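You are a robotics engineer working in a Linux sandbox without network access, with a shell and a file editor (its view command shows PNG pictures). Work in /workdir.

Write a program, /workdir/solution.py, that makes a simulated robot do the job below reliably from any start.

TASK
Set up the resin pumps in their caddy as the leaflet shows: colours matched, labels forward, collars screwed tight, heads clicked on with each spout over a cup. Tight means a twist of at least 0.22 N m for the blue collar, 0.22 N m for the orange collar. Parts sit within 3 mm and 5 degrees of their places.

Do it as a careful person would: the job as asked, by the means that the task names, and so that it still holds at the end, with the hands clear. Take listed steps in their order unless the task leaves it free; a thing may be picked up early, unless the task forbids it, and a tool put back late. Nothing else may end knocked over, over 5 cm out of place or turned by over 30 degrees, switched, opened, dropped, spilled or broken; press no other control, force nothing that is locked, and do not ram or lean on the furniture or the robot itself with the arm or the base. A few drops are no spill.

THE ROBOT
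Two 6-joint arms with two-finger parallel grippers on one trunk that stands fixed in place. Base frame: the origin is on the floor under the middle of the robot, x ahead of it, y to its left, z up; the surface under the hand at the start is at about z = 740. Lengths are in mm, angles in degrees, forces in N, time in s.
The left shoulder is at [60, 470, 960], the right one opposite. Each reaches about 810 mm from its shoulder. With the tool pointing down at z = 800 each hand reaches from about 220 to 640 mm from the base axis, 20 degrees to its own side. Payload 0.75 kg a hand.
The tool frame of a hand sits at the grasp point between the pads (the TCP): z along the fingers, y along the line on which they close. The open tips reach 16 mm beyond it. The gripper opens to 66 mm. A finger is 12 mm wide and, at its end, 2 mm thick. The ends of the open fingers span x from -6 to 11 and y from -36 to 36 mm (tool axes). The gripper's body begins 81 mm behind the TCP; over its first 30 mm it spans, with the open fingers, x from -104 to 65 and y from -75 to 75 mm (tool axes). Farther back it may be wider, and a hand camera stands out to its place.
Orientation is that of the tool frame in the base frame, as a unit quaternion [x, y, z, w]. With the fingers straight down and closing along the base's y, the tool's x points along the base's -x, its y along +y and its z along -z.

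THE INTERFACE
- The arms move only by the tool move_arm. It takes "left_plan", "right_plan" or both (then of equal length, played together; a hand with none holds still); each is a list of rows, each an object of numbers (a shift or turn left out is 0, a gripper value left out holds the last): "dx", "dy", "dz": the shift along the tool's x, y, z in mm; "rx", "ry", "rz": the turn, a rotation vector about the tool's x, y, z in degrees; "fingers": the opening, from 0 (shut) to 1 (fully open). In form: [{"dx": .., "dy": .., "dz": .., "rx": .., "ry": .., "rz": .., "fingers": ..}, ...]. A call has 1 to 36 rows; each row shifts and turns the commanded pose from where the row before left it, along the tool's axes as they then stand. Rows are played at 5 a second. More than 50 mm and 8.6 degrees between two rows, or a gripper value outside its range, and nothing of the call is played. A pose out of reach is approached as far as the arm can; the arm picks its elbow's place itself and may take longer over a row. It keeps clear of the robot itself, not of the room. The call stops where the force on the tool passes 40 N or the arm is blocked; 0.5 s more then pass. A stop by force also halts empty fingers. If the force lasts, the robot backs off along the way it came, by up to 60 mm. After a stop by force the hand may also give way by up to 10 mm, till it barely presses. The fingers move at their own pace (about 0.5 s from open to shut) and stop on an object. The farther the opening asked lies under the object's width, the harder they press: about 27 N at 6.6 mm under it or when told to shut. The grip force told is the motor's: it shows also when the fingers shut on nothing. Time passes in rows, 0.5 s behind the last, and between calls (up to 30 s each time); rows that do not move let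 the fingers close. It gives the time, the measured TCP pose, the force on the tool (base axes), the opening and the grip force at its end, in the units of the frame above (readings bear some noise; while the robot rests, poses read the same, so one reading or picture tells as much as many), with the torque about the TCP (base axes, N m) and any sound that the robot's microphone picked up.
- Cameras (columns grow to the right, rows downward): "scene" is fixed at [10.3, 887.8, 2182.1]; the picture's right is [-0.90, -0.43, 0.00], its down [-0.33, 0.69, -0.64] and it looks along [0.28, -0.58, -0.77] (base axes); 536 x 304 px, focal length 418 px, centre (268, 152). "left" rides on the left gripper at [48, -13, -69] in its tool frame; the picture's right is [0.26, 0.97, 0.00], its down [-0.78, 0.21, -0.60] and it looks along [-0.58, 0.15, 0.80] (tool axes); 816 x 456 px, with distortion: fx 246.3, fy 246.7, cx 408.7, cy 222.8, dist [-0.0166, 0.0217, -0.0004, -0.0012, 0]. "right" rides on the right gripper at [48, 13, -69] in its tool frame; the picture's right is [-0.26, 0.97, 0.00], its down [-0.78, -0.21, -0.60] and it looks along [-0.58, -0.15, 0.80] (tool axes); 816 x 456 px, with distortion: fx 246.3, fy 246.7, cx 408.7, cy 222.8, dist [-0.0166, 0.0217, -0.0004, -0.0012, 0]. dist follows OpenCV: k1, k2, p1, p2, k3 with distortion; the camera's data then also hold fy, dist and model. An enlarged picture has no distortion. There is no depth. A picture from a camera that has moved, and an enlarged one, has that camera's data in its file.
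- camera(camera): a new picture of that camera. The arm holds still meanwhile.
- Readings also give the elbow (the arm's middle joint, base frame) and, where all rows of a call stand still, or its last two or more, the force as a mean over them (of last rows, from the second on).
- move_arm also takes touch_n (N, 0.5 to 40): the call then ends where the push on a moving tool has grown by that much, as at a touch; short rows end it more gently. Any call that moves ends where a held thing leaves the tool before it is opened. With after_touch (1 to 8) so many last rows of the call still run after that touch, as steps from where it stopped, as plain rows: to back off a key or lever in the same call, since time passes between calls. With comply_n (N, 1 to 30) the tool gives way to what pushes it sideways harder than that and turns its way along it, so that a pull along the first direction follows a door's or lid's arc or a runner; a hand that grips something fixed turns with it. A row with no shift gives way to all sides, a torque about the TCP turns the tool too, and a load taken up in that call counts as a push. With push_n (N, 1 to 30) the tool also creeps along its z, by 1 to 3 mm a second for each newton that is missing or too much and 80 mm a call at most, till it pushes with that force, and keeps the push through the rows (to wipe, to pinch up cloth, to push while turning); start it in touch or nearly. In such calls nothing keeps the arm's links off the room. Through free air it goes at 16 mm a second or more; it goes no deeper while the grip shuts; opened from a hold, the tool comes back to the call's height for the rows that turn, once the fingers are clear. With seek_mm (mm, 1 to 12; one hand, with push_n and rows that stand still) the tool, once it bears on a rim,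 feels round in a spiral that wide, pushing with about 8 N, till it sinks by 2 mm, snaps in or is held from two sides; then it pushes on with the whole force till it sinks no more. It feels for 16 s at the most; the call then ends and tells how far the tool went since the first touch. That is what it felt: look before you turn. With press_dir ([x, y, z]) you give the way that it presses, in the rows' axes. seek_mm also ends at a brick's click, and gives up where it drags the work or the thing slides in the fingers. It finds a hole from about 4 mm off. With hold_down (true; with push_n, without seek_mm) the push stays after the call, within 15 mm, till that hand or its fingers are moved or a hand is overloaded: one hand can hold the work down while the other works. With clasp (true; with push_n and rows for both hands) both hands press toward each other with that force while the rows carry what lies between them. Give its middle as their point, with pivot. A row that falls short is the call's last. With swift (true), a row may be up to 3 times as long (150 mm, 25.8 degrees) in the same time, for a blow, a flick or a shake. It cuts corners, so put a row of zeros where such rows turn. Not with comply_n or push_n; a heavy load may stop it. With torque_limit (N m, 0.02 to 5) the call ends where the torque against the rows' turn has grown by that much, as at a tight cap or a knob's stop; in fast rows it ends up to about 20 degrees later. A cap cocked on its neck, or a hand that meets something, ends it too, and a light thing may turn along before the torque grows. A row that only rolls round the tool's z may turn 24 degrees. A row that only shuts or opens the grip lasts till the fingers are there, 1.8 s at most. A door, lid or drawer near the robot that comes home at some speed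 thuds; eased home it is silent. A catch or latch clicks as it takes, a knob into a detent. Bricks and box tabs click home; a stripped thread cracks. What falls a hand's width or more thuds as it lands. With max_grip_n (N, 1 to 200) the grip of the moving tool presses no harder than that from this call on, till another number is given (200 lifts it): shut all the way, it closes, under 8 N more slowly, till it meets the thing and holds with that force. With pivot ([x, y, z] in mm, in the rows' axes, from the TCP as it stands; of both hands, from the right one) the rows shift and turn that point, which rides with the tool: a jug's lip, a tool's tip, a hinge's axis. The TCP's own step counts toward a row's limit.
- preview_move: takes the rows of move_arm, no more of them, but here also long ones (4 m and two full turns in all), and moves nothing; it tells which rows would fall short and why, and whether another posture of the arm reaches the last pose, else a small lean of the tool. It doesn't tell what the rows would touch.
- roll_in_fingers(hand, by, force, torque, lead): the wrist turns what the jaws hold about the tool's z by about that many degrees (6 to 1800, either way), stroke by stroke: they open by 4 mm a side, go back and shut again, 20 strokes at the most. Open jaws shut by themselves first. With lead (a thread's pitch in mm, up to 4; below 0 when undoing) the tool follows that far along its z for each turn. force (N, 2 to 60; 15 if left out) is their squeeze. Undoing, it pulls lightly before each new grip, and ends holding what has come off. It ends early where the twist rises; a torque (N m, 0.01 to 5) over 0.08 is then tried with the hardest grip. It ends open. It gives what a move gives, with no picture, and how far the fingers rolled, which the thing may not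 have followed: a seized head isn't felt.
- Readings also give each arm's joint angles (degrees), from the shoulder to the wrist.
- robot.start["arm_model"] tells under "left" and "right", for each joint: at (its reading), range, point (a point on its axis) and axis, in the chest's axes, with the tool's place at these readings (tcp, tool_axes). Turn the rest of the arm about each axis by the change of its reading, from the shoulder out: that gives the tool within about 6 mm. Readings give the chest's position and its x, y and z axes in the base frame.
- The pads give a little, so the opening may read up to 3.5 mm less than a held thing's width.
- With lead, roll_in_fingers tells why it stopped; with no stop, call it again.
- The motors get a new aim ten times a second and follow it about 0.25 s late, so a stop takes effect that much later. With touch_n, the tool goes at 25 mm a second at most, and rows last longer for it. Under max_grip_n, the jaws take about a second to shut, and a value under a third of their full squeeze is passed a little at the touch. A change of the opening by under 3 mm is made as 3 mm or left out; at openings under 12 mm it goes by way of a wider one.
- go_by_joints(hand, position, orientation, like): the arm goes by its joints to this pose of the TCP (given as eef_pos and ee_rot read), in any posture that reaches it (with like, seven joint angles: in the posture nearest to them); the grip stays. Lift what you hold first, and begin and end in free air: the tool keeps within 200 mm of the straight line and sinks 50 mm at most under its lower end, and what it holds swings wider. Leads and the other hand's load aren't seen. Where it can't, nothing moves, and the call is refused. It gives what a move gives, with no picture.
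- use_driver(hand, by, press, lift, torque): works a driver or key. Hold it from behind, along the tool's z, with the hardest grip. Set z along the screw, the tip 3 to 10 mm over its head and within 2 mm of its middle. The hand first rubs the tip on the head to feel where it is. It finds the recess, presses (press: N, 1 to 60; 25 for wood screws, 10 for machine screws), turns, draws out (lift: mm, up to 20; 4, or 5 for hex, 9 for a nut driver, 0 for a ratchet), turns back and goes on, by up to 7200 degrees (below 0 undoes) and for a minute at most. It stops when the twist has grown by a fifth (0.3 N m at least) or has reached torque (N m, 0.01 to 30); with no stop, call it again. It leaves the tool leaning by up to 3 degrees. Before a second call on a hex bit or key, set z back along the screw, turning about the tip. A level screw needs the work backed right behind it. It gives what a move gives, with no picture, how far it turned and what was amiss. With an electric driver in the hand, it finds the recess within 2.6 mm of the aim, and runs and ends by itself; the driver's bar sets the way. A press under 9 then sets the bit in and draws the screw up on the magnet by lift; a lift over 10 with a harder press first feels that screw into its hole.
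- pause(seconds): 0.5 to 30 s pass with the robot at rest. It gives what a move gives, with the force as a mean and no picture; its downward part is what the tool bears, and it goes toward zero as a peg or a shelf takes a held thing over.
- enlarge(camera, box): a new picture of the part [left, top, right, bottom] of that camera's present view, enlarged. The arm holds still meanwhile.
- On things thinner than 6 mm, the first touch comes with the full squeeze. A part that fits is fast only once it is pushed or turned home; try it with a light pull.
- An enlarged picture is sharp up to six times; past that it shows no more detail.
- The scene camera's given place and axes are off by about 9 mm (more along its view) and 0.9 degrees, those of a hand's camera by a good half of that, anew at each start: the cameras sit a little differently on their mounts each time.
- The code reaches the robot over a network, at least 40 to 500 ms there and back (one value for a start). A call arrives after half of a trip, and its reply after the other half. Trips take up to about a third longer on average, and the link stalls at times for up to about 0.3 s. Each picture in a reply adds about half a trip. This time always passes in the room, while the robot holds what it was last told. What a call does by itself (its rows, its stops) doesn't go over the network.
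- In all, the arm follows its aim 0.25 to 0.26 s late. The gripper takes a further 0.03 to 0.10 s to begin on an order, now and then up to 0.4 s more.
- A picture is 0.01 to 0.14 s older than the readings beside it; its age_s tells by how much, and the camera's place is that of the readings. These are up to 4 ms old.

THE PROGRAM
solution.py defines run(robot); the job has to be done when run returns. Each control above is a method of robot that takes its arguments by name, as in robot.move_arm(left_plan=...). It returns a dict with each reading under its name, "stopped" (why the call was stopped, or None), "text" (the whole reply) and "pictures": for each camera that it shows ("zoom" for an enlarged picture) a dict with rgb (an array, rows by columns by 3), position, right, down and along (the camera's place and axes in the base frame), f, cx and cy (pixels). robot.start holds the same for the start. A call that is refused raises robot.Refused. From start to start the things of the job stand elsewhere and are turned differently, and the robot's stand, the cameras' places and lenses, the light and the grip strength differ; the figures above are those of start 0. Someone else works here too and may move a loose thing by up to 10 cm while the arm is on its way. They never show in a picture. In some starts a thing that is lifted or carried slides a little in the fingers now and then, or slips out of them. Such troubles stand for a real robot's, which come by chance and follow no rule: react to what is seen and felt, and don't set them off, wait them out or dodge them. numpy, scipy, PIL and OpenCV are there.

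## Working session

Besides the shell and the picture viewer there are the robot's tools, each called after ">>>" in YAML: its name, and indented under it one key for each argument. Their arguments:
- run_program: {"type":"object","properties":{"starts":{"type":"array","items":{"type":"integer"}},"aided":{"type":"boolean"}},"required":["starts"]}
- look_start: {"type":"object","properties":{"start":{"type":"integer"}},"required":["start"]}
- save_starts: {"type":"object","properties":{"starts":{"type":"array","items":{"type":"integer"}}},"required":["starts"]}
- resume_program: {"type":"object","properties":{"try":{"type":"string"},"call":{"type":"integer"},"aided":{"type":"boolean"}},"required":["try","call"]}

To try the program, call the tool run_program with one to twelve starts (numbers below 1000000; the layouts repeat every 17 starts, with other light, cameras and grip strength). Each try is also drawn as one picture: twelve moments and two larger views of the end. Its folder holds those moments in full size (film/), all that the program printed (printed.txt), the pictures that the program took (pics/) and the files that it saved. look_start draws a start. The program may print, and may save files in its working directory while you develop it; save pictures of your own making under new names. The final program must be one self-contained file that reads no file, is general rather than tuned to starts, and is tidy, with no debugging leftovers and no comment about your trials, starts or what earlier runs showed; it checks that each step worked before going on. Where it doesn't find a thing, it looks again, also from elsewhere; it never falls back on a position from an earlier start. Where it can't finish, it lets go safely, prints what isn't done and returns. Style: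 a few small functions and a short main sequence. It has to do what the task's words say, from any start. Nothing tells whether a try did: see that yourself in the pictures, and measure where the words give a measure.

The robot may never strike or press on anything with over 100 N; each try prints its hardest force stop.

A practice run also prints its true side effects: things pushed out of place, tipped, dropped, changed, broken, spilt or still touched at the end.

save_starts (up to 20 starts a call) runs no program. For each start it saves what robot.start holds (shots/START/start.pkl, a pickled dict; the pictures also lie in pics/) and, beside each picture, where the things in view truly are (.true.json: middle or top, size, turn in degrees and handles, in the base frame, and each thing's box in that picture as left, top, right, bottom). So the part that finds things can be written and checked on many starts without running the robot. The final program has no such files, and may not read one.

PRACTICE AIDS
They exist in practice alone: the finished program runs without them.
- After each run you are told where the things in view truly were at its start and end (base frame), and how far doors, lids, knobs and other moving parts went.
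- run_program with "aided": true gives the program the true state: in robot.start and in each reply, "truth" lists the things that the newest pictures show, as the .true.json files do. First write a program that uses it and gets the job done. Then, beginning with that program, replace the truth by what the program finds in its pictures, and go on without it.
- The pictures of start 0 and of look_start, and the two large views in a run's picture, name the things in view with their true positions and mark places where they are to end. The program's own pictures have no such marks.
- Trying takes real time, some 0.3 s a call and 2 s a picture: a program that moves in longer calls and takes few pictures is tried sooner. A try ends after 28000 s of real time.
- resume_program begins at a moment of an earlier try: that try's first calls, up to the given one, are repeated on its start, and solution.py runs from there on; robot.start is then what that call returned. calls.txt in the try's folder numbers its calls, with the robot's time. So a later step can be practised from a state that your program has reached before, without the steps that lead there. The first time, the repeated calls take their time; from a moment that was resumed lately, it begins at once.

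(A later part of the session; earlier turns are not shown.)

```bash
cd /workdir; wc -l src/*.py; cat src/c_arm.py
```

```text
   243 src/a_geometry.py
   116 src/b_world.py
   248 src/c_arm.py
   269 src/d_vision.py
   242 src/e_find.py
   167 src/f_plan.py
   178 src/g_look.py
   234 src/h_grip.py
   332 src/i_hands.py
   193 src/j_steps.py
    50 src/z_main.py
  2272 total
# ---------------------------------------------------------------- the arms

UPPER_ARM, FOREARM, HAND = (59.55, 300.0), 300.0, 199.7
JOINT_LIMITS = np.array([[-120, -100, 6, -171, -101, -171], [120, 66, 174, 171, 122, 171]])
JOINT_PLAY = np.array([0.24, 0.65, 0.34, 0.08, 0.1, 0.25])
JOINT_STIFFNESS = np.radians([43, 265, 227, 78, 37, 10.4])
FULL_OPENING = 66.0
FLANGE = turn("y", 90)


class Arm:
    """One arm, with the errors of its joint readings as unknowns of the filter.

    Each joint has a fixed offset and one that wanders with the posture, and
    shoulder, elbow and wrist sag under the weight that they hold out.
    """
    OFFSET, WANDER, SAG = [0.8, 1.0, 1.2, 2.5, 2.5, 2.5], [0.08, 0.12, 0.12, 0.2, 0.2, 0.2], [0.5] * 3

    def __init__(self, name, side):
        self.name, self.side = name, side
        self.shoulder = np.array([60.0, 470 * side, 960])
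        self.block = world.enrol(self, self.OFFSET + self.WANDER + self.SAG)
        self.errors = np.zeros(15)
        right, along = np.array([0.2555 * side, 0.9668, 0]), unit(np.array([-0.5763, 0.1523 * side, 0.8029]))
        right = unit(right - along * (along @ right))
        self.mount = shift(47.7, -12.6 * side, -68.9)
        self.mount[:3, :3] = np.c_[right, np.cross(along, right), along]
        self.camera = Frame(self, self.mount, spread(4.5, 0.5))
        self.hand = Thing("hand", hand_pieces(side, FULL_OPENING))
        self.hand.put(np.eye(4), np.zeros(6))
        self.hand.parent, self.opening = self, FULL_OPENING
        self.held = self.width = self.readings = self.grey = None
        self.play, self.lead = JOINT_PLAY, np.zeros(6)
        self.note(world.robot.start)

    def links(self, q):
        """The frames of the six joints and of the tool, at angles q or a stack of them."""
        q = np.moveaxis(q, -1, 0)
        waist = shift(*self.shoulder) @ turn("z", q[0])
        shoulder = waist @ turn("y", q[1])
        elbow = shoulder @ shift(UPPER_ARM[0], 0, UPPER_ARM[1]) @ turn("y", q[2] - 90)
        roll = elbow @ shift(FOREARM) @ turn("x", q[3])
        bend = roll @ turn("y", q[4])
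        spin = bend @ turn("x", q[5])
        return waist, shoulder, elbow, roll, bend, spin, spin @ shift(HAND) @ FLANGE

    def forward(self, q):
        return self.links(q)[-1]

    def inverse(self, T, bend):
        """The joint angles for tool poses T with the wrist bent to that side (1 or -1)."""
        x, y, z = np.moveaxis(T[..., :3, 3] - HAND * T[..., :3, 2] - self.shoulder, -1, 0)
        upper, span = np.hypot(*UPPER_ARM), np.sqrt(x * x + y * y + z * z)
        with np.errstate(invalid="ignore"):
            lift = np.arccos((upper ** 2 + span ** 2 - FOREARM ** 2) / (2 * upper * span))
            fold = np.arccos((span ** 2 - upper ** 2 - FOREARM ** 2) / (2 * upper * FOREARM))
        rise = np.arctan2(z, np.hypot(x, y)) + lift
        waist, pitch = np.degrees(np.arctan2(y, x)), np.degrees(fold - rise)
        shoulder = np.degrees(np.arctan2(*UPPER_ARM[::-1]) - rise)
        M = turn("y", -pitch) @ turn("z", -waist) @ T @ FLANGE.T
        wrist = [np.arctan2(bend * M[..., 1, 0], -bend * M[..., 2, 0]), bend * np.arccos(M[..., 0, 0].clip(-1, 1)),
                 np.arctan2(bend * M[..., 0, 1], bend * M[..., 0, 2])]
        return np.stack([waist, shoulder, pitch + 90 - shoulder, *np.degrees(wrist)], -1)

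    def error_map(self, q):
        """How the unknowns make up the error of each joint reading."""
        links = self.links(q)
        lever = [(links[-1][:3, 3] - links[j][:3, 3]) @ np.cross(links[j][:3, 1], UP) for j in (1, 2, 4)]
        sag = np.zeros((6, 3))
        sag[(1, 2, 4), (0, 1, 2)] = np.divide(lever, (600, 400, HAND))
        return np.c_[np.eye(6), np.eye(6), sag]

    def joints(self):
        """The true joint angles, as far as they are known."""
        return self.readings + self.to_joints @ self.errors

    def pose(self):
        if self.true_pose is None:
            self.true_pose = self.forward(self.joints()) @ self.leftover
        return self.true_pose

    def screws(self, at=(0, 0, 0)):
        """How a degree of each joint shifts this point and turns the tool, in base axes."""
        links = shift(*np.negative(at)) @ self.links(self.joints())
        return np.transpose([adjoint(T)[:, axis] for T, axis in zip(links, (5, 4, 4, 3, 4, 3))])

    def jacobian(self):
        J = np.zeros((6, len(world.covariance)))
        J[:, self.block] = self.screws() @ self.to_joints
        return J

    def nudge(self, step):
        self.errors, self.true_pose = self.errors + step, None

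    def note(self, reply):
        """Takes in the readings of a reply."""
        angles = np.delete(reply[self.name + "_joint angles"], 2) * np.array([-self.side, 1, 1] + [-self.side, 1, -self.side])
        if self.readings is not None:
            self.let_wander(norm(angles - self.readings))
        self.readings, self.to_joints = angles, self.error_map(angles)
        self.force, self.torque = np.array(reply[self.name + "_force"]), np.array(reply[self.name + "_ft_torque"])
        if abs(reply[self.name + "_gripper_width"] - self.opening) > 0.3:
            self.opening = reply[self.name + "_gripper_width"]
            self.hand.shape(hand_pieces(self.side, self.opening))
        T = shift(*reply[self.name + "_eef_pos"])
        T[:3, :3] = Rotation.from_quat(reply[self.name + "_ee_rot"]).as_matrix()
        self.note_pose(T)

    def note_pose(self, T):
        self.leftover, self.true_pose = inv(self.forward(self.readings)) @ T, None

    def let_wander(self, travel):
        keep, P = np.exp(-travel / 90), world.covariance
        rows = np.arange(6, 12) + self.block.start
        P[rows, :] *= keep
        P[:, rows] *= keep
        P[rows, rows] += (1 - keep ** 2) * np.square(self.WANDER)
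        self.errors[6:12] *= keep

    def friction(self):
        """How far the aim must lead each joint to move it; the shoulder needs more the more it bears."""
        load = self.to_joints[1, 12] * (1.2 if self.held and self.held.kind == "bottle" else 1)
        return self.play * (1, 0.25 + 0.85 * load, 1, 1, 1, 1)

    def learn_play(self, lead, moved, short):
        """After a move: how far the aim now leads each joint, and how much lead a joint needs to turn back."""
        turned = (lead * self.lead < -self.friction() ** 2 / 2) & (norm(moved) < 15)
        self.play = self.play + 0.15 * turned * np.clip(short * np.sign(lead), -0.4, 0.4)
        self.play = np.clip(self.play, 0.6 * JOINT_PLAY, 1.6 * JOINT_PLAY)
        self.lead = np.clip(np.where(np.abs(moved) > 0.15, 2 * lead, lead + short), -self.friction(), self.friction())

    def other(self):
        return next(arm for arm in world.arms if arm is not self)


def command(name, **arguments):
    """Calls a control of the robot and takes in its readings."""
    try:
        reply = getattr(world.robot, name)(**arguments)
    except world.robot.Refused as refusal:
        raise Trouble(f"{name} was refused: {refusal}") from None
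    for arm in world.arms:
        arm.note(reply)
    world.snaps += "snap" in str(reply.get("heard"))
    return reply


def rows_through(poses, mm, degrees):
    """Rows for move_arm that lead along the poses in steps no longer than given."""
    steps = np.array([untwist(inv(A) @ B) for A, B in zip(poses, poses[1:])])
    time = np.r_[0, np.cumsum(np.maximum(norm(steps[:, :3], axis=1) / mm, norm(steps[:, 3:], axis=1) / degrees) + 1e-6)]
    marks = np.interp(np.linspace(0, time[-1], int(time[-1]) + 2), time, np.arange(len(poses)))
    stops = [poses[k] @ twist(steps[k] * (mark - k)) for mark in marks for k in [min(int(mark), len(steps) - 1)]]
    return [dict(zip(("dx", "dy", "dz", "rx", "ry", "rz"), untwist(inv(A) @ B).tolist()))
            for A, B in zip(stops, stops[1:])]


def play(arm, aims, mm, degrees, opening=None, **options):
    """Takes the arm's aim through these joint angles, counted from the first; gives the last reply."""
    rows = rows_through(arm.forward(np.array(aims)), mm, degrees) + [{}] * 2
    if opening is not None:
        rows[0]["fingers"] = float(np.clip(opening / FULL_OPENING, 0, 1))
    for first in range(0, len(rows), 36):
        reply = command("move_arm", **{arm.name + "_plan": rows[first:first + 36]}, **options)
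        if reply["stopped"]:
            arm.lead = np.zeros(6)
            break
    return reply


def follow(arm, path, mm=35, degrees=8, **options):
    """Moves through these joint angles, leading each joint by its play; gives why it stopped."""
    start, readings, lead = arm.joints(), arm.readings, arm.lead
    aims, reached = [readings + lead], start
    for q in path:
        moves = np.abs(q - reached) > arm.play / 4
        lead, reached = np.where(moves, np.sign(q - reached) * arm.friction(), lead), np.where(moves, q, reached)
        aims.append(reached - start + readings + lead - (arm.error_map(q) - arm.to_joints) @ arm.errors)
    stopped = play(arm, aims, mm, degrees, **options)["stopped"]
    if not stopped:
        arm.learn_play(lead, arm.readings - readings, aims[-1] - lead - arm.readings)
    return stopped


def strain_by(arm, change):
    """Changes the aim of each joint by so much, so that a tool that is held up presses more or less."""
    return play(arm, [arm.readings, arm.readings + change], 5, 2)


def straight_path(arm, start, goal):
    """The joint angles that take the tool straight from joint angles start to pose goal."""
    T = arm.forward(start)
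    way = untwist(inv(T) @ goal)
    count = int(norm(way[:3]) / 5 + norm(way[3:]) / 3) + 1
    path = arm.inverse(np.array([T @ twist(way * (k + 1) / count) for k in range(count)]), np.sign(start[4]))
    smooth = np.abs(np.diff(np.vstack([start, path]), axis=0)).max() < 30
    if not (smooth and np.all((path > JOINT_LIMITS[0] - 3) & (path < JOINT_LIMITS[1] + 3))):
        raise Trouble(f"the {arm.name} arm cannot go straight there")
    return path


def slide(arm, goal, mm=15, **options):
    """Moves the tool straight to a pose; gives why it stopped on the way, if it did."""
    return follow(arm, straight_path(arm, arm.joints(), goal @ inv(arm.leftover)), mm, 6, **options)


def settle(arm, goal, tolerance, point=(0, 0, 0), tries=6, blocked=np.inf):
    """Corrects the pose till this point of the tool is where goal puts it; gives the distance that is left."""
    for done in range(tries + 1):
        miss = norm(carry(arm.pose(), point) - carry(goal, point))
        there = miss < tolerance and norm(untwist(inv(goal) @ arm.pose())[3:]) < max(tolerance, 1.5)
        if there or done == tries or done > 1 and miss > blocked:
            return miss
        if slide(arm, goal, 10):
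            raise Trouble(f"the {arm.name} hand ran into something")


def fine_step(arm, point, move, rotation=(0, 0, 0), weights=(4, 4, 4), sinking=False):
    """Joint angles that move a point of the tool a little by the wrist alone, or by the sinking shoulder too.

    Waist and elbow stay as they are, since they start with a jerk.
    """
    slopes, weights = arm.screws(carry(arm.pose(), point)[0]), np.r_[weights, 1, 1, 1]
    used, step = [1, 3, 4, 5] if sinking else [3, 4, 5], np.zeros(6)
    step[used] = np.linalg.lstsq(weights[:, None] * slopes[:, used], weights * np.r_[move, rotation], None)[0]
    step[1] = max(step[1], 0)
    return arm.joints() + step


def centre(arm, goal):
    """Brings the tool's axis through the origin of goal, by the wrist alone."""
    for _ in range(3):
        miss = goal[:3, 3] - arm.pose()[:3, 3]
        if norm(miss @ arm.pose()[:3, :2]) > 1.2:
            follow(arm, [fine_step(arm, (0, 0, 0), 0.8 * miss)])


def relax(arm):
    """Gives way to whatever the hand pushes against."""
    command("move_arm", **{arm.name + "_plan": [{}] * 6}, comply_n=1)
    arm.lead = np.zeros(6)


def set_fingers(arm, opening, **options):
    rows = [{"fingers": float(np.clip(opening / FULL_OPENING, 0, 1))}, {}]
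    command("move_arm", **{arm.name + "_plan": rows}, **options)
```

```bash
cd /workdir; cat src/f_plan.py
```

```text
# ---------------------------------------------------------------- reach and clearance

@functools.cache
def hand_balls(side, opening):
    """Balls (x, y, z, radius) that cover a hand; the fingertips may come closer to things than the rest."""
    balls = []
    for piece in hand_pieces(side, opening):
        gap, radius = (7, -2) if piece.colour == "finger" else (24, 8)
        balls += [(*point, radius) for point in piece.skin(gap)]
    return np.array(balls)


class Room:
    """What one arm has to keep clear of, leaving out the things named."""

    def __init__(self, arm, *without):
        self.arm = arm
        things = world.solids(arm.hand, arm.held, *without)
        clouds = [carry(thing.pose(), thing.cloud) for thing in things] + [np.zeros((1, 3))]
        if arm.other().hand in things:
            forearm = lathe([(30, 0), (30, FOREARM + 30)], "robot", FLANGE, 8).skin(20)
            clouds.append(carry(arm.other().links(arm.other().joints())[2], forearm))
        self.tree = cKDTree(np.vstack(clouds), balanced_tree=False, compact_nodes=False)
        surveyed = all(thing.known for thing in world.all("rack", "bottle"))
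        self.floor = TABLE if surveyed else TABLE + 165

    def gaps(self, points, radii=0.0, limit=40.0):
        """The least clearance, up to limit, of each stack of balls."""
        near = self.tree.query(points, distance_upper_bound=limit + np.max(radii))[0]
        x, y, z = np.moveaxis(points, -1, 0)
        fixed = np.minimum(np.minimum(z - self.floor, 720 - np.abs(y)), np.maximum(x - STAND_FRONT, z - STAND_TOP))
        return np.minimum((np.minimum(near, fixed) - radii).min(-1), limit)

    def clearance(self, q, opening, load=None, limit=40.0):
        """The clearance of the arm, and of a load given as points in the tool frame, at each q."""
        links, balls = self.arm.links(q), hand_balls(self.arm.side, round(opening))
        if load is not None:
            balls = np.vstack([balls, np.c_[load, np.ones(len(load))]])
        forearm = carry(links[2], np.linspace((0, 0, 0), (FOREARM, 0, 0), 7))
        return np.minimum(self.gaps(carry(links[-1], balls[:, :3]), balls[:, 3], limit), self.gaps(forearm, 45, limit))


def load_points(thing, in_hand):
    return carry(in_hand, thing.cloud[::len(thing.cloud) // 150 + 1]) if thing else None


def strain(q):
    """How awkward a posture is for fine work: 0 at ease, infinite where it will not do."""
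    room = np.minimum(q - JOINT_LIMITS[0], JOINT_LIMITS[1] - q).min(-1)
    bend = np.abs(q[..., 4])
    cost = ramp(room, 25, 0) * 2 + ramp(bend, 35, 12) * 2 + ramp(q[..., 2], 55, 22) * 2 + ramp(np.abs(q[..., 3]), 60, 170)
    return np.where((room > 0) & (bend > 12) & (q[..., 2] > 22), cost, np.inf)


def travel(a, b):
    return norm((a - b) * (1, 1, 1, 0.7, 0.7, 0.5), axis=-1)


def postures(arm, *stages):
    """For stacks of poses that follow each other closely: the best joint angles of each, and their strain."""
    q = np.array([[arm.inverse(T, bend) for T in stages] for bend in (1, -1)])
    cost = strain(q).max(1)
    cost[np.abs(np.diff(q, axis=1)).max((1, 3), initial=0) > 60] = np.inf
    best, each = cost.argmin(0), np.arange(cost.shape[1])
    return np.swapaxes(q[best, :, each], 0, 1), cost[best, each]


def joint_path(stops):
    """Joint angles along straight lines through the stops; while the wrist is almost straight, only its bend changes."""
    corners, bend = [stops[0]], np.eye(6)[4]
    for a, b in zip(stops, stops[1:]):
        if a[4] * b[4] < 0 or min(abs(a[4]), abs(b[4])) < 10:
            before, after = np.maximum(np.abs([a[4], b[4]]) - 10, 1e-6)
            middle = a + (b - a) * before / (before + after)
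            corners += [middle + bend * (np.clip(end[4], -10, 10) - middle[4]) for end in (a, b)]
        corners.append(b)
    return np.vstack([np.linspace(a, b, int(travel(a, b) / 1.5) + 2)[1:] for a, b in zip(corners, corners[1:])])


def hanging(arm):
    """Whether the hand holds a bottle upright by its neck, so that it would swing if the hand tipped."""
    bottle = arm.held
    return bottle and bottle.kind == "bottle" and norm(carry(bottle.local, BOTTLE_WEIGHT)) > 45 and bottle.pose()[2, 2] > 0.8


def levelled(arm, path):
    """The path with the tool turned about its grasp point so that what it holds stays upright; None if it cannot be."""
    poses = arm.forward(path)
    for T in poses:
        T[:3, :3] = aligning(T[:3, :3] @ arm.held.local[:3, 2], UP)[:3, :3] @ T[:3, :3]
    level = arm.inverse(poses, np.sign(path[:, 4]))
    steps = np.abs(np.diff(np.vstack([path[0], level, path[-1]]), axis=0))
    return level if np.all(steps < 8) and np.all((level > JOINT_LIMITS[0]) & (level < JOINT_LIMITS[1])) else None


def route(arm, goal, opening):
    """Joint angles that lead clear of everything to goal, rising on the way where that is needed."""
    start, room = arm.joints(), Room(arm)
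    load = load_points(arm.held, arm.held and arm.held.local)
    raised = [np.array([0, -lift, 0.3 * lift, 0, 0, 0]) for lift in (0, 6, 14, 26, 42)]
    vias = sorted(([start + a, goal + b] for a in raised for b in raised),
                  key=lambda via: travel(via[0], start) + travel(via[1], goal))
    scatter = np.random.default_rng(0).normal(size=(150, 2, 6)) * (14, 14, 18, 25, 25, 25)
    vias += list(np.array([start, goal]) + raised[2] + scatter)

    def clearance(q):
        swung = arm.forward(q)[:, None, :3, 3] - np.outer((60, 95), UP)
        return np.minimum(room.clearance(q, opening, load, 25), room.gaps(swung, 30) if hanging(arm) else 25)

    ends = clearance(np.array([start, goal]))
    for level, margin, via in itertools.product((True, False)[not hanging(arm):], (22, 10), vias):
        path = joint_path(np.vstack([start, np.clip(via, *JOINT_LIMITS), goal]))
        path = levelled(arm, path) if level else path
        if path is not None:
            need = np.minimum(np.minimum(ends[0] + travel(path, start) - 4, ends[1] + travel(path, goal) - 4), margin)
            if all(np.all(clearance(path[k::5]) >= need[k::5]) for k in range(min(5, len(path)))):
                return path
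    raise Trouble(f"no clear way for the {arm.name} arm")


def follow_range(arm, room, poses, posture, opening):
    """The joint angles for as many of these tool poses as the arm can go through from a posture."""
    path = arm.inverse(poses, np.sign(posture[4]))
    good = np.isfinite(strain(path)) & (np.abs(np.diff(np.vstack([posture, path]), axis=0)).max(1) < 25)
    path = path[:np.r_[good, False].argmin()]
    return path[:np.r_[room.clearance(path, opening) > 6, False].argmin()] if len(path) else path


def go(arm, goal, opening=None):
    """Moves to these joint angles; the fingers keep their grip, or take this opening on the way."""
    for _ in range(3):
        path = route(arm, goal, max(arm.opening, opening or 0))
        stopped = follow(arm, path, *((28, 6.5) if arm.held else (40, 8.2)), opening=opening)
        if stopped:
            raise Trouble(f"the {arm.name} arm was stopped: {stopped}")
        if travel(arm.joints(), goal) < 12:
            return
    raise Trouble(f"the {arm.name} arm did not get there")


def park(arm):
    goal = arm.inverse(shift(270, 480 * arm.side, 1000) @ turn("y", 180), 1)
    if travel(arm.joints(), goal) > 10:
        go(arm, goal)


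def viewpoints(arm, target, distance, slant, unlike=(), thing=None):
    """Postures that show target from about this distance and slant, unlike the directions named: each (cost, posture) beats the last."""
    heading, tilt, roll, far = combos(range(0, 360, 20), (3, 18, 32, 46, 60, 72), range(0, 360, 30), (1, 1.3, 1.7, 2.3))
    sight = shift(*target) @ turn("z", heading) @ turn("y", 180 - tilt) @ turn("z", roll) @ shift(z=-distance * far)
    (q,), cost = postures(arm, sight @ turn("x", -22) @ inv(arm.camera.local))
    cost = cost / 2 + np.abs(tilt - slant) / 15 + (far - 1) * 3 + travel(q, arm.joints()) / 70
    for direction in unlike:
        cost += 4 * ramp(angle_between(sight[:, :3, 2], direction), 50, 0)
    idle = () if arm.other().held else (arm.other().hand,)
    room, load = Room(arm, *idle), load_points(arm.held, arm.held and arm.held.local)
    marks = thing.marks(30) if thing else np.array([target])
    others, least = posed(world.solids(thing, arm.held, arm.hand, *idle)), np.inf
    for k in np.argsort(cost):
        if cost[k] < least and room.clearance(q[k], FULL_OPENING, load) > 25:
            eye = sight[k, :3, 3]
            hidden = np.mean(cast(eye, unit(marks - eye), others)[0] < norm(marks - eye, axis=1) - 8)
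            if cost[k] + 6 * hidden < least:
                least = cost[k] + 6 * hidden
                yield least, q[k]
```

```bash
cd /workdir; cat src/i_hands.py
```

```text
# ---------------------------------------------------------------- taking and letting go

def has_moved(thing, before):
    change = untwist(inv(before) @ thing.pose())
    return norm(thing.middle() - carry(before, thing.centre)) > 14 or norm(change[3:]) > 14


def approach(arm, thing, grip, opening, posture):
    """Goes to a posture short of a grip and then closer, making sure that the thing is still there."""
    before = thing.pose()
    make_way(arm)
    go(arm, posture, opening)
    for short in (BACK_OFF, 0.55 * BACK_OFF):
        settle(arm, thing.pose() @ grip @ shift(z=-short), 3, tries=2)
        if not recognise(arm, thing) or has_moved(thing, before):
            raise Trouble(f"the {thing} is not where it was")
    settle(arm, thing.pose() @ grip @ shift(z=-short), 2.5, tries=2)


def close_on(arm, thing, grip, width, posture):
    """Moves in from a posture short of the grip and pinches the thing."""
    approach(arm, thing, grip, opening_for(width), posture)
    if settle(arm, thing.pose() @ grip, 2.2, tries=4, blocked=7) < 5:
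        centre(arm, thing.pose() @ grip)
        set_fingers(arm, 0, max_grip_n=SQUEEZE[thing.kind])
        if -7 < arm.opening - width < 5:
            return
    thing.loosen(spread(5, 5) if thing.kind in LIES else FLAT / 5)
    let_go(arm, opening_for(width))
    raise Trouble(f"the fingers did not get hold of the {thing}")


def hold(arm, thing, grip):
    """From now on the thing goes with this hand."""
    thing.put(arm.pose() @ inv(grip), spread(2, 3), arm)
    arm.held, arm.width = thing, arm.opening


def still_holds(arm):
    return arm.opening > arm.width - 5


def check_grip(arm, *also):
    """Measures how the held thing sits in the fingers; gives whether it showed, and the picture, which takes in these points too."""
    thing = arm.held
    if not still_holds(arm):
        raise Trouble(f"the {thing} has slipped out of the fingers")
    thing.loosen(spread(1.5, 2))
    picture = photograph(arm, np.vstack([thing.marks(100, 15), *also]))
    return confirm(picture, thing) or refit(picture, thing), picture


def let_go(arm, opening):
    """Opens the fingers and draws them back."""
    if arm.held and arm.held.parent is arm:
        arm.held.put(arm.held.pose(), spread(3, 4))
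    set_fingers(arm, opening)
    arm.held = None
    slide(arm, arm.pose() @ shift(z=-BACK_OFF))


def pick_up(thing, options, grip):
    arm, (pose, width) = options.arm, options.grips.one(grip)
    close_on(arm, thing, pose, width, options.q[0][grip])
    hold(arm, thing, pose)
    slide(arm, shift(z=LIFT[thing.kind]) @ arm.pose(), 10)
    check_grip(arm)


def hand_over(giver, grip, width):
    """Passes what one hand holds to the other, which takes it with this grip."""
    thing, taker = giver.held, giver.other()
    offering, waiting = meeting(giver, thing, grip)
    go(giver, offering)
    check_grip(giver)
    close_on(taker, thing, grip, width, waiting)
    hold(taker, thing, grip)
    let_go(giver, opening_for(giver.width))
    check_grip(taker)
    park(giver)


def compare(arm, place, watched):
    """Measures the held thing against the base of its place."""
    thing = arm.held
    seat = carry(place.pose(), thing.corners[thing.corners[:, 2] > -20] * 1.2)
    seen, *pictures = check_grip(arm, seat)
    if watched:
        pictures.append(photograph(arm.other(), np.vstack([thing.marks(100, 10 if seen else 40), seat])))
        seen = confirm(pictures[1], thing) or seen or refit(pictures[1], thing)
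    if place.base and not seen:
        raise Trouble(f"the {thing} does not show in the fingers")
    if place.base and not sum(confirm(picture, place.base) for picture in pictures):
        before = place.base.pose()
        if not recognise(arm.other() if watched else arm, place.base) or has_moved(place.base, before):
            raise Trouble(f"the {place.base} is not where it was")


def call_watcher(arm, spot):
    """Brings the other hand's camera to look at a spot from the side; tells whether it could."""
    with contextlib.suppress(Trouble):
        return bool(look([arm.other()], spot, 160, 65, [spot - arm.camera.pose()[:3, 3]], arm.held))


def wiggle(arm, point):
    """Moves this point of the tool round a small spiral and back to its middle; gives why it stopped, if it did."""
    angles = np.arange(0, 1100, 45)
    spiral = carry(turn("z", angles), [(1, 0, 0)])[:, 0] * np.interp(angles, (0, 900, 1080), (1.5, 4.5, 0))[:, None]
    return follow(arm, [fine_step(arm, point, aside, weights=(4, 4, 0.2)) for aside in spiral], 2, 1)


def ease_down(arm, goal, point, rim, loose=True):
    """Lowers the tool towards goal in small steps till it bears on something; gives how far it stays above.

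    Till it is past the rim, the wrist steers it; where a loose fit catches, it is wiggled once.
    """
    def miss():
        return (carry(goal, point) - carry(arm.pose(), point))[0]

    reach = -arm.screws(arm.pose()[:3, 3])[2, 1]
    pressed, waited, wiggles = 0, 0, int(loose)
    while miss()[2] < 1.5:
        height, steering, sink = -miss()[2], 0.7 * (-miss()[2] > rim - 3 and pressed < 3), 0
        if pressed < 0.66 * reach + 2 * (wiggles < loose) + 8 * (height > rim + 5):
            waited = waited + 1 if height < rim + 7 and steering * norm(miss()[:2]) > 1 and waited < 2 else 0
            sink, turning = 0 if waited else 3, untwist(goal @ inv(arm.pose()))[3:] * steering
            move = np.r_[miss()[:2] * steering, -sink]
            if follow(arm, [fine_step(arm, point, move, turning, (4, 4, 1 if sink else 0.2), sink > 0)]):
                raise Trouble(f"the {arm.name} hand was stopped")
        elif wiggles and height > 3:
            wiggle(arm, point)
            wiggles -= 1
        else:
            break
        sunk = height + miss()[2]
        pressed = 0 if sunk > 2.5 else max(pressed + sink - sunk, 0)
    if pressed > 3:
        strain_by(arm, np.eye(6)[1] * (1 - pressed) / reach)
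    return -miss()[2]


def bring_over(arm, place):
    """Carries the held thing to above its place, anew if it swings in the fingers; gives the turn in which it will sit."""
    thing = arm.held
    for _ in range(3):
        grips = Grips(inv(thing.local)[None], [arm.width], place.extra[:, None])
        options = Options(arm, thing, place.pose(), place.heights[0], grips)
        options.costs += detour(arm.joints(), options.q[2])
        heading = next(options.ranked(), None)
        if heading is None:
            raise Trouble(f"the {thing} cannot be set down as it is held")
        make_way(arm)
        go(arm, options.q[2][heading])
        check_grip(arm)
        if angle_between(thing.pose()[:3, 2], place.pose()[:3, 2]) < 8:
            break
    return turn("z", HEADINGS[heading[0]])


def set_down(arm, place):
    """Lowers the held thing into its place, looking at both on the way."""
    thing, heading = arm.held, bring_over(arm, place)
    watched = place.base and call_watcher(arm, place.pose()[:3, 3] + 20 * UP)
    if place.base:
        thing.seats[place.base] = place.local

    def goal():
        return place.pose() @ heading @ inv(thing.local)

    for heights in (place.heights, place.heights[-1:], place.heights[-1:]):
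        for height in heights:
            compare(arm, place, watched)
            settle(arm, shift(z=height) @ goal(), 2.5, carry(thing.local, -height * UP), tries=2, blocked=8)
        compare(arm, place, watched)
        above = ease_down(arm, goal(), thing.local[:3, 3], height - 10)
        if above < 4 or not place.base:
            thing.put(likeness(thing, place.pose() @ heading, thing.pose()), spread(2, 3), place.base)
            return make_way(arm)
        slide(arm, shift(z=height - above) @ arm.pose())
    raise Trouble(f"the {thing} does not go into its place")


def draw_out(thing):
    """Drags a thing that no grip takes out into the open, with the closed fingertips on its top."""
    top = shift(*thing.middle()[:2], thing.marks(300)[:, 2].max() - 3)
    lean, roll = combos(range(0, 51, 10), range(0, 360, 30))
    tips = Grips(turn("y", 180 + lean) @ turn("z", roll) @ shift(*-FINGERTIPS), 0 * lean, lean / 20)
    options = Options(by_nearness(thing.middle())[0], thing, top, 10, tips)
    arm, room, choices = options.arm, options.room, []
    drags = turn("z", HEADINGS)[:, None] @ shift(np.arange(10, 71, 10)) @ turn("z", -HEADINGS)[:, None]
    free = room.tree.query(carry(drags, thing.marks(60)))[0].min(2).sum(1) + room.tree.query(carry(drags[:, -1], top[:3, 3] + 70 * UP))[0][:, 0] * 3
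    for grip, way in itertools.product(itertools.islice(options.ranked(), 25), range(len(HEADINGS))):
        path = follow_range(arm, room, drags[way] @ top @ tips.poses[grip], options.q[1][grip], 0)
        if len(path) == len(drags[way]) and in_work_area(carry(drags[way, -1], top[:3, 3]) - (60, 0, 0)):
            choices.append((options.costs[grip] + 2 * strain(path[-1]) - free[way] / 50, grip, way))
    if not choices:
        raise Trouble(f"no grip takes the {thing}")
    _, grip, way = min(choices)
    pose = inv(thing.pose()) @ top @ tips.poses[grip]
    approach(arm, thing, pose, 0, options.q[0][grip])
    settle(arm, shift(z=9) @ thing.pose() @ pose, 2, tries=3)
    ease_down(arm, shift(z=-7) @ thing.pose() @ pose, FINGERTIPS, 8, loose=False)
    slide(arm, drags[way, -1] @ arm.pose(), 8)
    thing.put(drags[way, -1] @ thing.pose(), spread(8, 12))
    slide(arm, shift(z=BACK_OFF) @ arm.pose())


def carry_towards(thing, goal):
    """Takes a thing to its place or, failing that, to where it can be taken better."""
    cost, options, grip, second, place = plan_transfer(thing, goal)
    if not np.isfinite(cost):
        return draw_out(thing)
    arm = options.arm
    pick_up(thing, options, grip)
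    if second:
        hand_over(arm, *options.grips.one(second))
        arm = arm.other()
    set_down(arm, place)
    let_go(arm, opening_for(arm.width))


def lay_aside(arm):
    """Lifts what the hand holds and stands it in a free place."""
    thing = arm.held
    with contextlib.suppress(Trouble):
        slide(arm, shift(z=LIFT[thing.kind]) @ arm.pose())
    for place in rest_places(thing):
        with contextlib.suppress(Trouble):
            if still_holds(arm):
                return set_down(arm, place)


def recover():
    """Empties the hands after a step has gone wrong."""
    for arm in world.arms:
        thing = arm.held
        if thing:
            if still_holds(arm):
                lay_aside(arm)
            lost = not still_holds(arm)
            with contextlib.suppress(Trouble):
                let_go(arm, opening_for(arm.width))
            thing.known = not lost


# ---------------------------------------------------------------- drawing the caddy within reach

WORK_PLACE = np.array([335.0, -75.0, 180.0])
LAG_PER_MM = 2.3


def flat_pose(place):
    return shift(place[..., 0], place[..., 1], TABLE) @ turn("z", place[..., 2])


@functools.cache
def caddy_grips(caddy):
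    """Grips on the two inner pocket walls together, and for a long reach on one outer wall."""
    y, flip, lean, side = combos((12, 20, 28, 36, 44), (90, -90), range(-40, 41, 10), (-14, -7, 0, 7, 14))
    tips = turn("y", 180 + lean) @ turn("x", side) @ shift(z=-13)
    both = shift(0, y, 25 + np.abs(side) / 3) @ turn("z", flip) @ tips
    one = [shift(x, y, 26) @ turn("z", flip) @ tips for x in (-86, 86)]
    cost = np.abs(side) / 5 + np.abs(lean) / 40
    grips = Grips(np.vstack([both] + one), np.repeat([52.5, 4.8, 4.8], len(y)), np.r_[cost, cost + 9, cost + 9], [0])
    hands = {width: hand_pieces(1, opening_for(width))[5:] for width in set(grips.widths)}
    cross_walls = caddy.cloud[np.abs(caddy.cloud[:, 1] - POCKET["blue"][1]) > 28]
    for kind, width in enumerate(grips.widths):
        gap = -depth_inside(hands[width], carry(inv(grips.poses[0, kind]), cross_walls))
        grips.costs[0, kind] += 2 * ramp(gap, 14, 5) if gap > 5 else np.inf
    return grips


def caddy_way(caddy, room):
    """Poses along which the caddy slides to the work place, as clear of other things as can be."""
    start = np.r_[caddy.pose()[:2, 3], WORK_PLACE[2] + wrap(yaw_of(caddy.pose()) - WORK_PLACE[2])]
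    rim, draw = caddy.pieces[0].skin(14), np.random.default_rng(0)
    rim = rim[(rim[:, 2] < 8) & (np.abs(rim[:, :2] / (110, 75)).max(1) > 0.9)]
    best, least = np.array([start + (WORK_PLACE - start) * share for share in (0, 0.3, 0.6, 1)]), np.inf
    for trial in range(600):
        stops = best + draw.normal(size=(4, 3)) * np.outer((0, 1, 1, 0.3), (1, 1, 0.6)) * trial * (600 - trial) / 4000
        path = np.vstack([np.linspace(a, b, 12, endpoint=False) for a, b in zip(stops, stops[1:])] + [stops[-1]])
        points = carry(flat_pose(path), rim)
        gaps = np.minimum(room.tree.query(points, distance_upper_bound=30)[0], points[..., 0] - STAND_FRONT).min(1)
        cost = (8 * np.maximum(ramp(gaps, 30, 0) - ramp(gaps[0], 30, 0) * (gaps[0] < 20) / 2, 0).max() ** 2 + 4 * ramp(gaps, 30, 0).mean()
                + norm(np.diff(stops, axis=0) * (1, 1, 1.5), axis=1).sum() / 150 + norm((stops[-1] - WORK_PLACE) / (15, 20, 8)) ** 2)
        if cost < least:
            best, least, way = stops, cost, path
    return flat_pose(way)


def haul(arm, room, poses, width):
    """Takes the hand that holds the caddy through these poses; gives by how much the caddy's turn lags at the end.

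    The lag shows in how far the walls prise the fingers open, and the hand turns on by as much.
    """
    shut, lead, lag = arm.opening, 0, 0
    for part in np.array_split(poses, 3) + [poses[[-1] * 4]] * 2:
        turned = turn("z", np.linspace(lead, lag, len(part) + 1)[1:]) @ part
        turned[:, :3, 3] = part[:, :3, 3]
        path = follow_range(arm, room, turned, arm.joints(), width)
        stopped = not len(path) or follow(arm, path, 8, 3)
        lead, lag = lag, -np.sign(arm.torque[2]) * LAG_PER_MM * max(arm.opening - shut, 0) * (width > 10)
        if stopped or len(path) < len(part):
            break
    return lag


def drag_caddy(caddy, leeway):
    """Takes the caddy by its pocket walls as far along its way as one grip allows; tells whether it was there."""
    arm = by_nearness(caddy.middle())[0]
    locate(caddy, 1, [arm])
    options = Options(arm, caddy, caddy.pose(), 10, caddy_grips(caddy))
    way = caddy_way(caddy, options.room)
    if norm(untwist(inv(caddy.pose()) @ way[-1]) / (22, 22, 99, 99, 99, 10)) < leeway:
        return True
    choices = []
    for grip in itertools.islice(options.ranked(), 60):
        width = options.grips.widths[grip[1]]
        path = follow_range(arm, options.room, way @ options.grips.poses[grip], options.q[1][grip], width)
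        if len(path) > 3:
            choices.append((options.costs[grip] + strain(path).mean() - 12 * len(path) / len(way), grip, width, len(path)))
    if not choices:
        raise Trouble("the caddy is out of reach")
    _, grip, width, count = min(choices)
    close_on(arm, caddy, options.grips.poses[grip], width, options.q[0][grip])
    lag = haul(arm, options.room, way[:count if width > 10 else min(count, 12)] @ inv(way[0]) @ arm.pose(), width)
    T = shift(*arm.pose()[:3, 3]) @ turn("z", -lag) @ shift(*-arm.pose()[:3, 3]) @ arm.pose() @ inv(options.grips.poses[grip])
    caddy.put(flat_pose(np.r_[T[:2, 3], yaw_of(T)]), FLAT / 3)
    relax(arm)
    let_go(arm, opening_for(width))
    return False
```

```bash
cd /workdir; cat src/h_grip.py
```

```text
# ---------------------------------------------------------------- choosing grips

# Where each kind may be pinched: height on its axis, width, step between the headings that suit, and a cost.
GRIP_SITES = {"bottle": [(119, 27.4, 15, 0.0), (80, 56, 90, 1.0), (55, 56, 90, 1.0)],
              "pump": [(9, 14, 15, 0.0), (27, 8, 15, 0.3)],
              "collar": [(10, 35.7, 15, 0.0)],
              "head": [(19, 26, 15, 0.0), (4, 17, 15, 0.5)],
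              "cup": [(31, 35, 15, 0.0), (16, 32, 15, 0.5)]}
SQUEEZE = {"caddy": 200, "bottle": 200, "pump": 200, "collar": 200, "head": 200, "cup": 6}
HEADINGS = np.arange(0, 360, 15)
BACK_OFF = 45.0


def opening_for(width):
    return min(width + 20, FULL_OPENING)


def depth_inside(pieces, points):
    """How deep the deepest of the points lies in the pieces; below 0 if all are outside."""
    return max(-(points @ piece.planes[:, :3].T + piece.planes[:, 3]).max(1).min() for piece in pieces)


class Grips:
    """Tool poses in a thing's frame, by heading about its axis and by kind of grip, with widths and costs."""

    def __init__(self, poses, widths, costs=0.0, headings=HEADINGS):
        self.poses = turn("z", headings)[:, None] @ poses
        self.widths, self.costs = np.array(widths), costs + np.zeros(self.poses.shape[:2])

    def one(self, grip):
        return self.poses[grip], self.widths[grip[1]]


@functools.cache
def grips_on(thing):
    """The grips in which the fingers touch nothing of the thing but the place they pinch."""
    kinds = [(*site, lean, short) for site in GRIP_SITES[thing.kind] for lean in range(-180, 180, 10) for short in (0, 5, 10)]
    height, width, step, cost, lean, short = np.transpose(kinds)
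    grips = Grips(shift(z=height) @ turn("y", 180 + lean) @ shift(z=-short), width, cost + (short / 10) ** 2)
    hands = {width: hand_pieces(1, width + 5) + hand_pieces(-1, width + 5)[4:5] for width in set(width)}
    period = (SYMMETRY[thing.kind] or 15) // 15
    for heading, kind in itertools.product(range(period), range(len(kinds))):
        if HEADINGS[heading] % step[kind] or depth_inside(hands[width[kind]], carry(inv(grips.poses[heading, kind]), thing.cloud)) > -1.6:
            grips.costs[heading::period, kind] = np.inf
    return grips


class Options:
    """What it costs one arm to take a thing at pose T, or to leave it there, with each of the grips."""

    def __init__(self, arm, thing, T, rise, grips=None):
        self.arm, self.T, self.grips, self.room = arm, T, grips or grips_on(thing), Room(arm, thing, arm.other().hand)
        self.costs, self.checked = self.grips.costs.copy(), set()
        self.q, usable = np.zeros((3, *self.costs.shape, 6)), np.isfinite(self.costs)
        tool = T @ self.grips.poses[usable]
        self.q[:, usable], cost = postures(arm, tool @ shift(z=-BACK_OFF), tool, shift(z=rise) @ tool)
        self.costs[usable] += cost
        if thing.kind == "bottle":
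            self.costs[usable] += 6 * ramp(norm((tool[:, :3, 3] - carry(T, BOTTLE_WEIGHT))[:, :2], axis=1), 15, 55)

    def check(self, grip):
        """Adds to a grip's cost for want of clearance; tells whether that was done before."""
        if grip in self.checked:
            return True
        self.checked.add(grip)
        back, at, up = self.q[:, grip[0], grip[1]]
        opening = opening_for(self.grips.widths[grip[1]])
        gap = self.room.clearance(at, opening, limit=16)
        if gap > 4:
            gap = min(gap, self.room.clearance(np.array([back, (back + at) / 2, (at + up) / 2, up]), opening, limit=16).min())
        self.costs[grip] += 3 * ramp(gap, 16, 4) ** 2 if gap > 4 else np.inf
        return False

    def ranked(self):
        """The usable grips, the cheapest first."""
        given = np.zeros(self.costs.shape)
        while np.isfinite((self.costs + given).min()):
            grip = np.unravel_index((self.costs + given).argmin(), given.shape)
            if self.check(grip):
                given[grip] = np.inf
                yield grip


def detour(a, b):
    """What it costs to carry something from one posture to another, more so if the wrist bends over."""
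    return np.nan_to_num(ramp(travel(a, b), 90, 270) + 2.5 * (a[..., 4] * b[..., 4] < 0))


def best_pair(take, leave, extra):
    """The cheapest grip for both taking and leaving a thing, given the extra cost of each heading it may end in."""
    turns = np.flatnonzero(np.isfinite(extra))
    ahead = (turns[:, None] + np.arange(len(HEADINGS))) % len(HEADINGS)
    extra = extra[turns, None, None] + detour(take.q[2], leave.q[2][ahead])
    while len(turns):
        totals = take.costs + leave.costs[ahead] + extra
        index, heading, kind = np.unravel_index(totals.argmin(), totals.shape)
        if not np.isfinite(totals.min()):
            break
        if take.check((heading, kind)) and leave.check((ahead[index, heading], kind)):
            return totals.min(), (heading, kind)
    return np.inf, None


@functools.cache
def swept_hand(side, width):
    """The pieces of a hand as it closes on this width, and points on them."""
    pairs = zip(hand_pieces(side, width), hand_pieces(side, opening_for(width)))
    pieces = [Piece(np.vstack([shut.corners, wide.corners]), shut.colour) for shut, wide in pairs]
    return pieces, np.vstack([piece.skin(4 if piece.colour == "finger" else 16) for piece in pieces])


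def hand_gap(giver, first, second):
    """How far apart two hands stay that hold one thing; each grip is a pose and a width."""
    pieces, points = swept_hand(giver.side, first[1])[0], swept_hand(-giver.side, second[1])[1]
    points = carry(inv(first[0]) @ second[0], points)
    fingers = [piece for piece in pieces if piece.colour == "finger"]
    return min(-depth_inside(fingers, points), -depth_inside([p for p in pieces if p not in fingers], points) - 6)


def best_handover(take, leave, extra):
    """The cheapest pair of grips for one hand to take a thing and the other to leave it: cost and both grips."""
    firsts, ends = list(itertools.islice(take.ranked(), 250)), list(itertools.islice(leave.ranked(), 250))
    seconds = {}
    for (heading, kind), turned in itertools.product(ends, np.flatnonzero(np.isfinite(extra))):
        grip = ((heading - turned) % len(HEADINGS), kind)
        seconds[grip] = min(seconds.get(grip, np.inf), leave.costs[heading, kind] + extra[turned])
    best = (np.inf, None, None)
    if firsts and seconds:
        ways = take.grips.poses[tuple(np.transpose(firsts))][:, :3, 2], leave.grips.poses[tuple(np.transpose(list(seconds)))][:, :3, 2]
        facing = angle_between(ways[0][:, None], ways[1])
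        costs = np.add.outer([take.costs[grip] for grip in firsts], list(seconds.values())) + 6 * ramp(facing, 130, 60) ** 2
        for i, j in zip(*np.unravel_index(np.argsort(costs, axis=None)[:4000], costs.shape)):
            if costs[i, j] >= best[0]:
                break
            first, second = firsts[i], list(seconds)[j]
            gap = hand_gap(take.arm, take.grips.one(first), leave.grips.one(second))
            if gap > 3 and costs[i, j] + 2 * ramp(gap, 9, 3) < best[0]:
                best = (costs[i, j] + 2 * ramp(gap, 9, 3), first, second)
    return best


# ---------------------------------------------------------------- planning a transfer

REST_SPOTS = [(245, 55), (250, 120), (330, 70), (490, -90), (260, -220), (260, 220), (270, -320), (520, -160)]
LIFT = {"bottle": 45, "pump": 135, "collar": 40, "head": 40, "cup": 30}


class Place:
    """Where a thing is to go: a pose on a base (None for the table), and the extra cost of each heading.

    The heights are those above it at which to stop and look; below the last but 10 mm, the fit gets tight.
    """

    def __init__(self, thing, base, local, heights, extra=None):
        self.thing, self.base, self.local, self.heights, self.extra = thing, base, local, heights, extra
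        if extra is None:
            self.extra = np.where((HEADINGS == 0) | (SYMMETRY[thing.kind] == 0), 0, np.inf)

    def pose(self):
        return self.base.pose() @ self.local if self.base else self.local

    def options(self):
        return [Options(arm, self.thing, self.pose(), self.heights[0]) for arm in world.arms]


def rest_places(thing, goal=None):
    """Free places where the thing can stand, each costed by the way on from there to a goal."""
    if thing.kind == "pump":
        places = [(world.one("rack"), shift(*RACK_HOLE[thing.colour]), (140, 26))]
    else:
        room, radius = Room(world.arms[0], thing, world.arms[1].hand), norm(thing.corners[:, :2], axis=1).max()
        places = [(None, shift(*spot, TABLE), (30, 10)) for spot in REST_SPOTS
                  if room.tree.query((*spot, TABLE + 10))[0] > radius + 12]
    for where in places:
        place = Place(thing, *where, np.full(len(HEADINGS), 3.0))
        for turned in range(len(HEADINGS) if goal else 0):
            extra = np.roll(goal.extra, turned)
            place.extra[turned] += min(best_pair(*pair, extra)[0] for pair in zip(goal.options, place.options))
        yield place


def plan_transfer(thing, goal):
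    """The best first leg towards a place: its cost, the first hand's options and grip, the second hand's grip or None, and its end."""
    takes = [Options(arm, thing, thing.pose(), LIFT[thing.kind]) for arm in world.arms]
    plans = [(np.inf, None, None, None, None)]

    def carrying(place):
        for take, leave in zip(takes, place.options):
            cost, grip = best_pair(take, leave, place.extra)
            plans.append((cost, take, grip, None, place))

    def passing(place):
        for take, leave in zip(takes, place.options[::-1]):
            cost, grip, second = best_handover(take, leave, place.extra)
            plans.append((cost + 6, take, grip, second, place))

    def least():
        return min(plans, key=lambda plan: plan[0])

    if goal:
        carrying(goal)
    if least()[0] > 4.5:
        rests = [place for place in rest_places(thing, goal) if norm(place.pose()[:3, 3] - thing.pose()[:3, 3]) > 30]
        for place in rests:
            carrying(place)
        if least()[0] > 8 and goal:
            passing(goal)
        for place in sorted(rests, key=lambda place: place.extra.min())[:3]:
            if least()[0] > 8 + place.extra.min():
                passing(place)
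    return least()


def meeting(giver, thing, grip):
    """The postures in which one hand offers the thing and the other waits short of this grip on it."""
    turns = np.zeros((1500, 4, 4)) + np.eye(4)
    turns[:, :3, :3] = Rotation.random(len(turns), random_state=0).as_matrix()
    spots = np.random.default_rng(0).uniform((280, -70, 960), (400, 70, 1050), (len(turns), 3))
    poses, taker, back = shift(*spots.T) @ turns, giver.other(), shift(z=-BACK_OFF)
    giving, first = postures(giver, poses @ inv(thing.local), poses @ inv(thing.local) @ back)
    taking, second = postures(taker, poses @ grip @ back, poses @ grip)
    apart = (giver.links(giving[0])[3] - taker.links(taking[1])[3])[:, 1, 3] * giver.side
    cost = first + second + 4 * ramp(apart, 300, 100) + travel(giving[0], giver.joints()) / 100
    if thing.kind == "bottle":
        cost += angle_between(poses[:, :3, 2], UP) / 15
    rooms = Room(giver, taker.hand), Room(taker, giver.hand, thing)
    for k in np.argsort(cost)[:np.isfinite(cost).sum()]:
        if (rooms[0].clearance(giving[:, k], giver.opening, load_points(thing, thing.local)).min() > 25
                and rooms[1].clearance(taking[:, k], FULL_OPENING).min() > 25):
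            return giving[0, k], taking[0, k]
    raise Trouble(f"the hands cannot meet over the {thing}")
```

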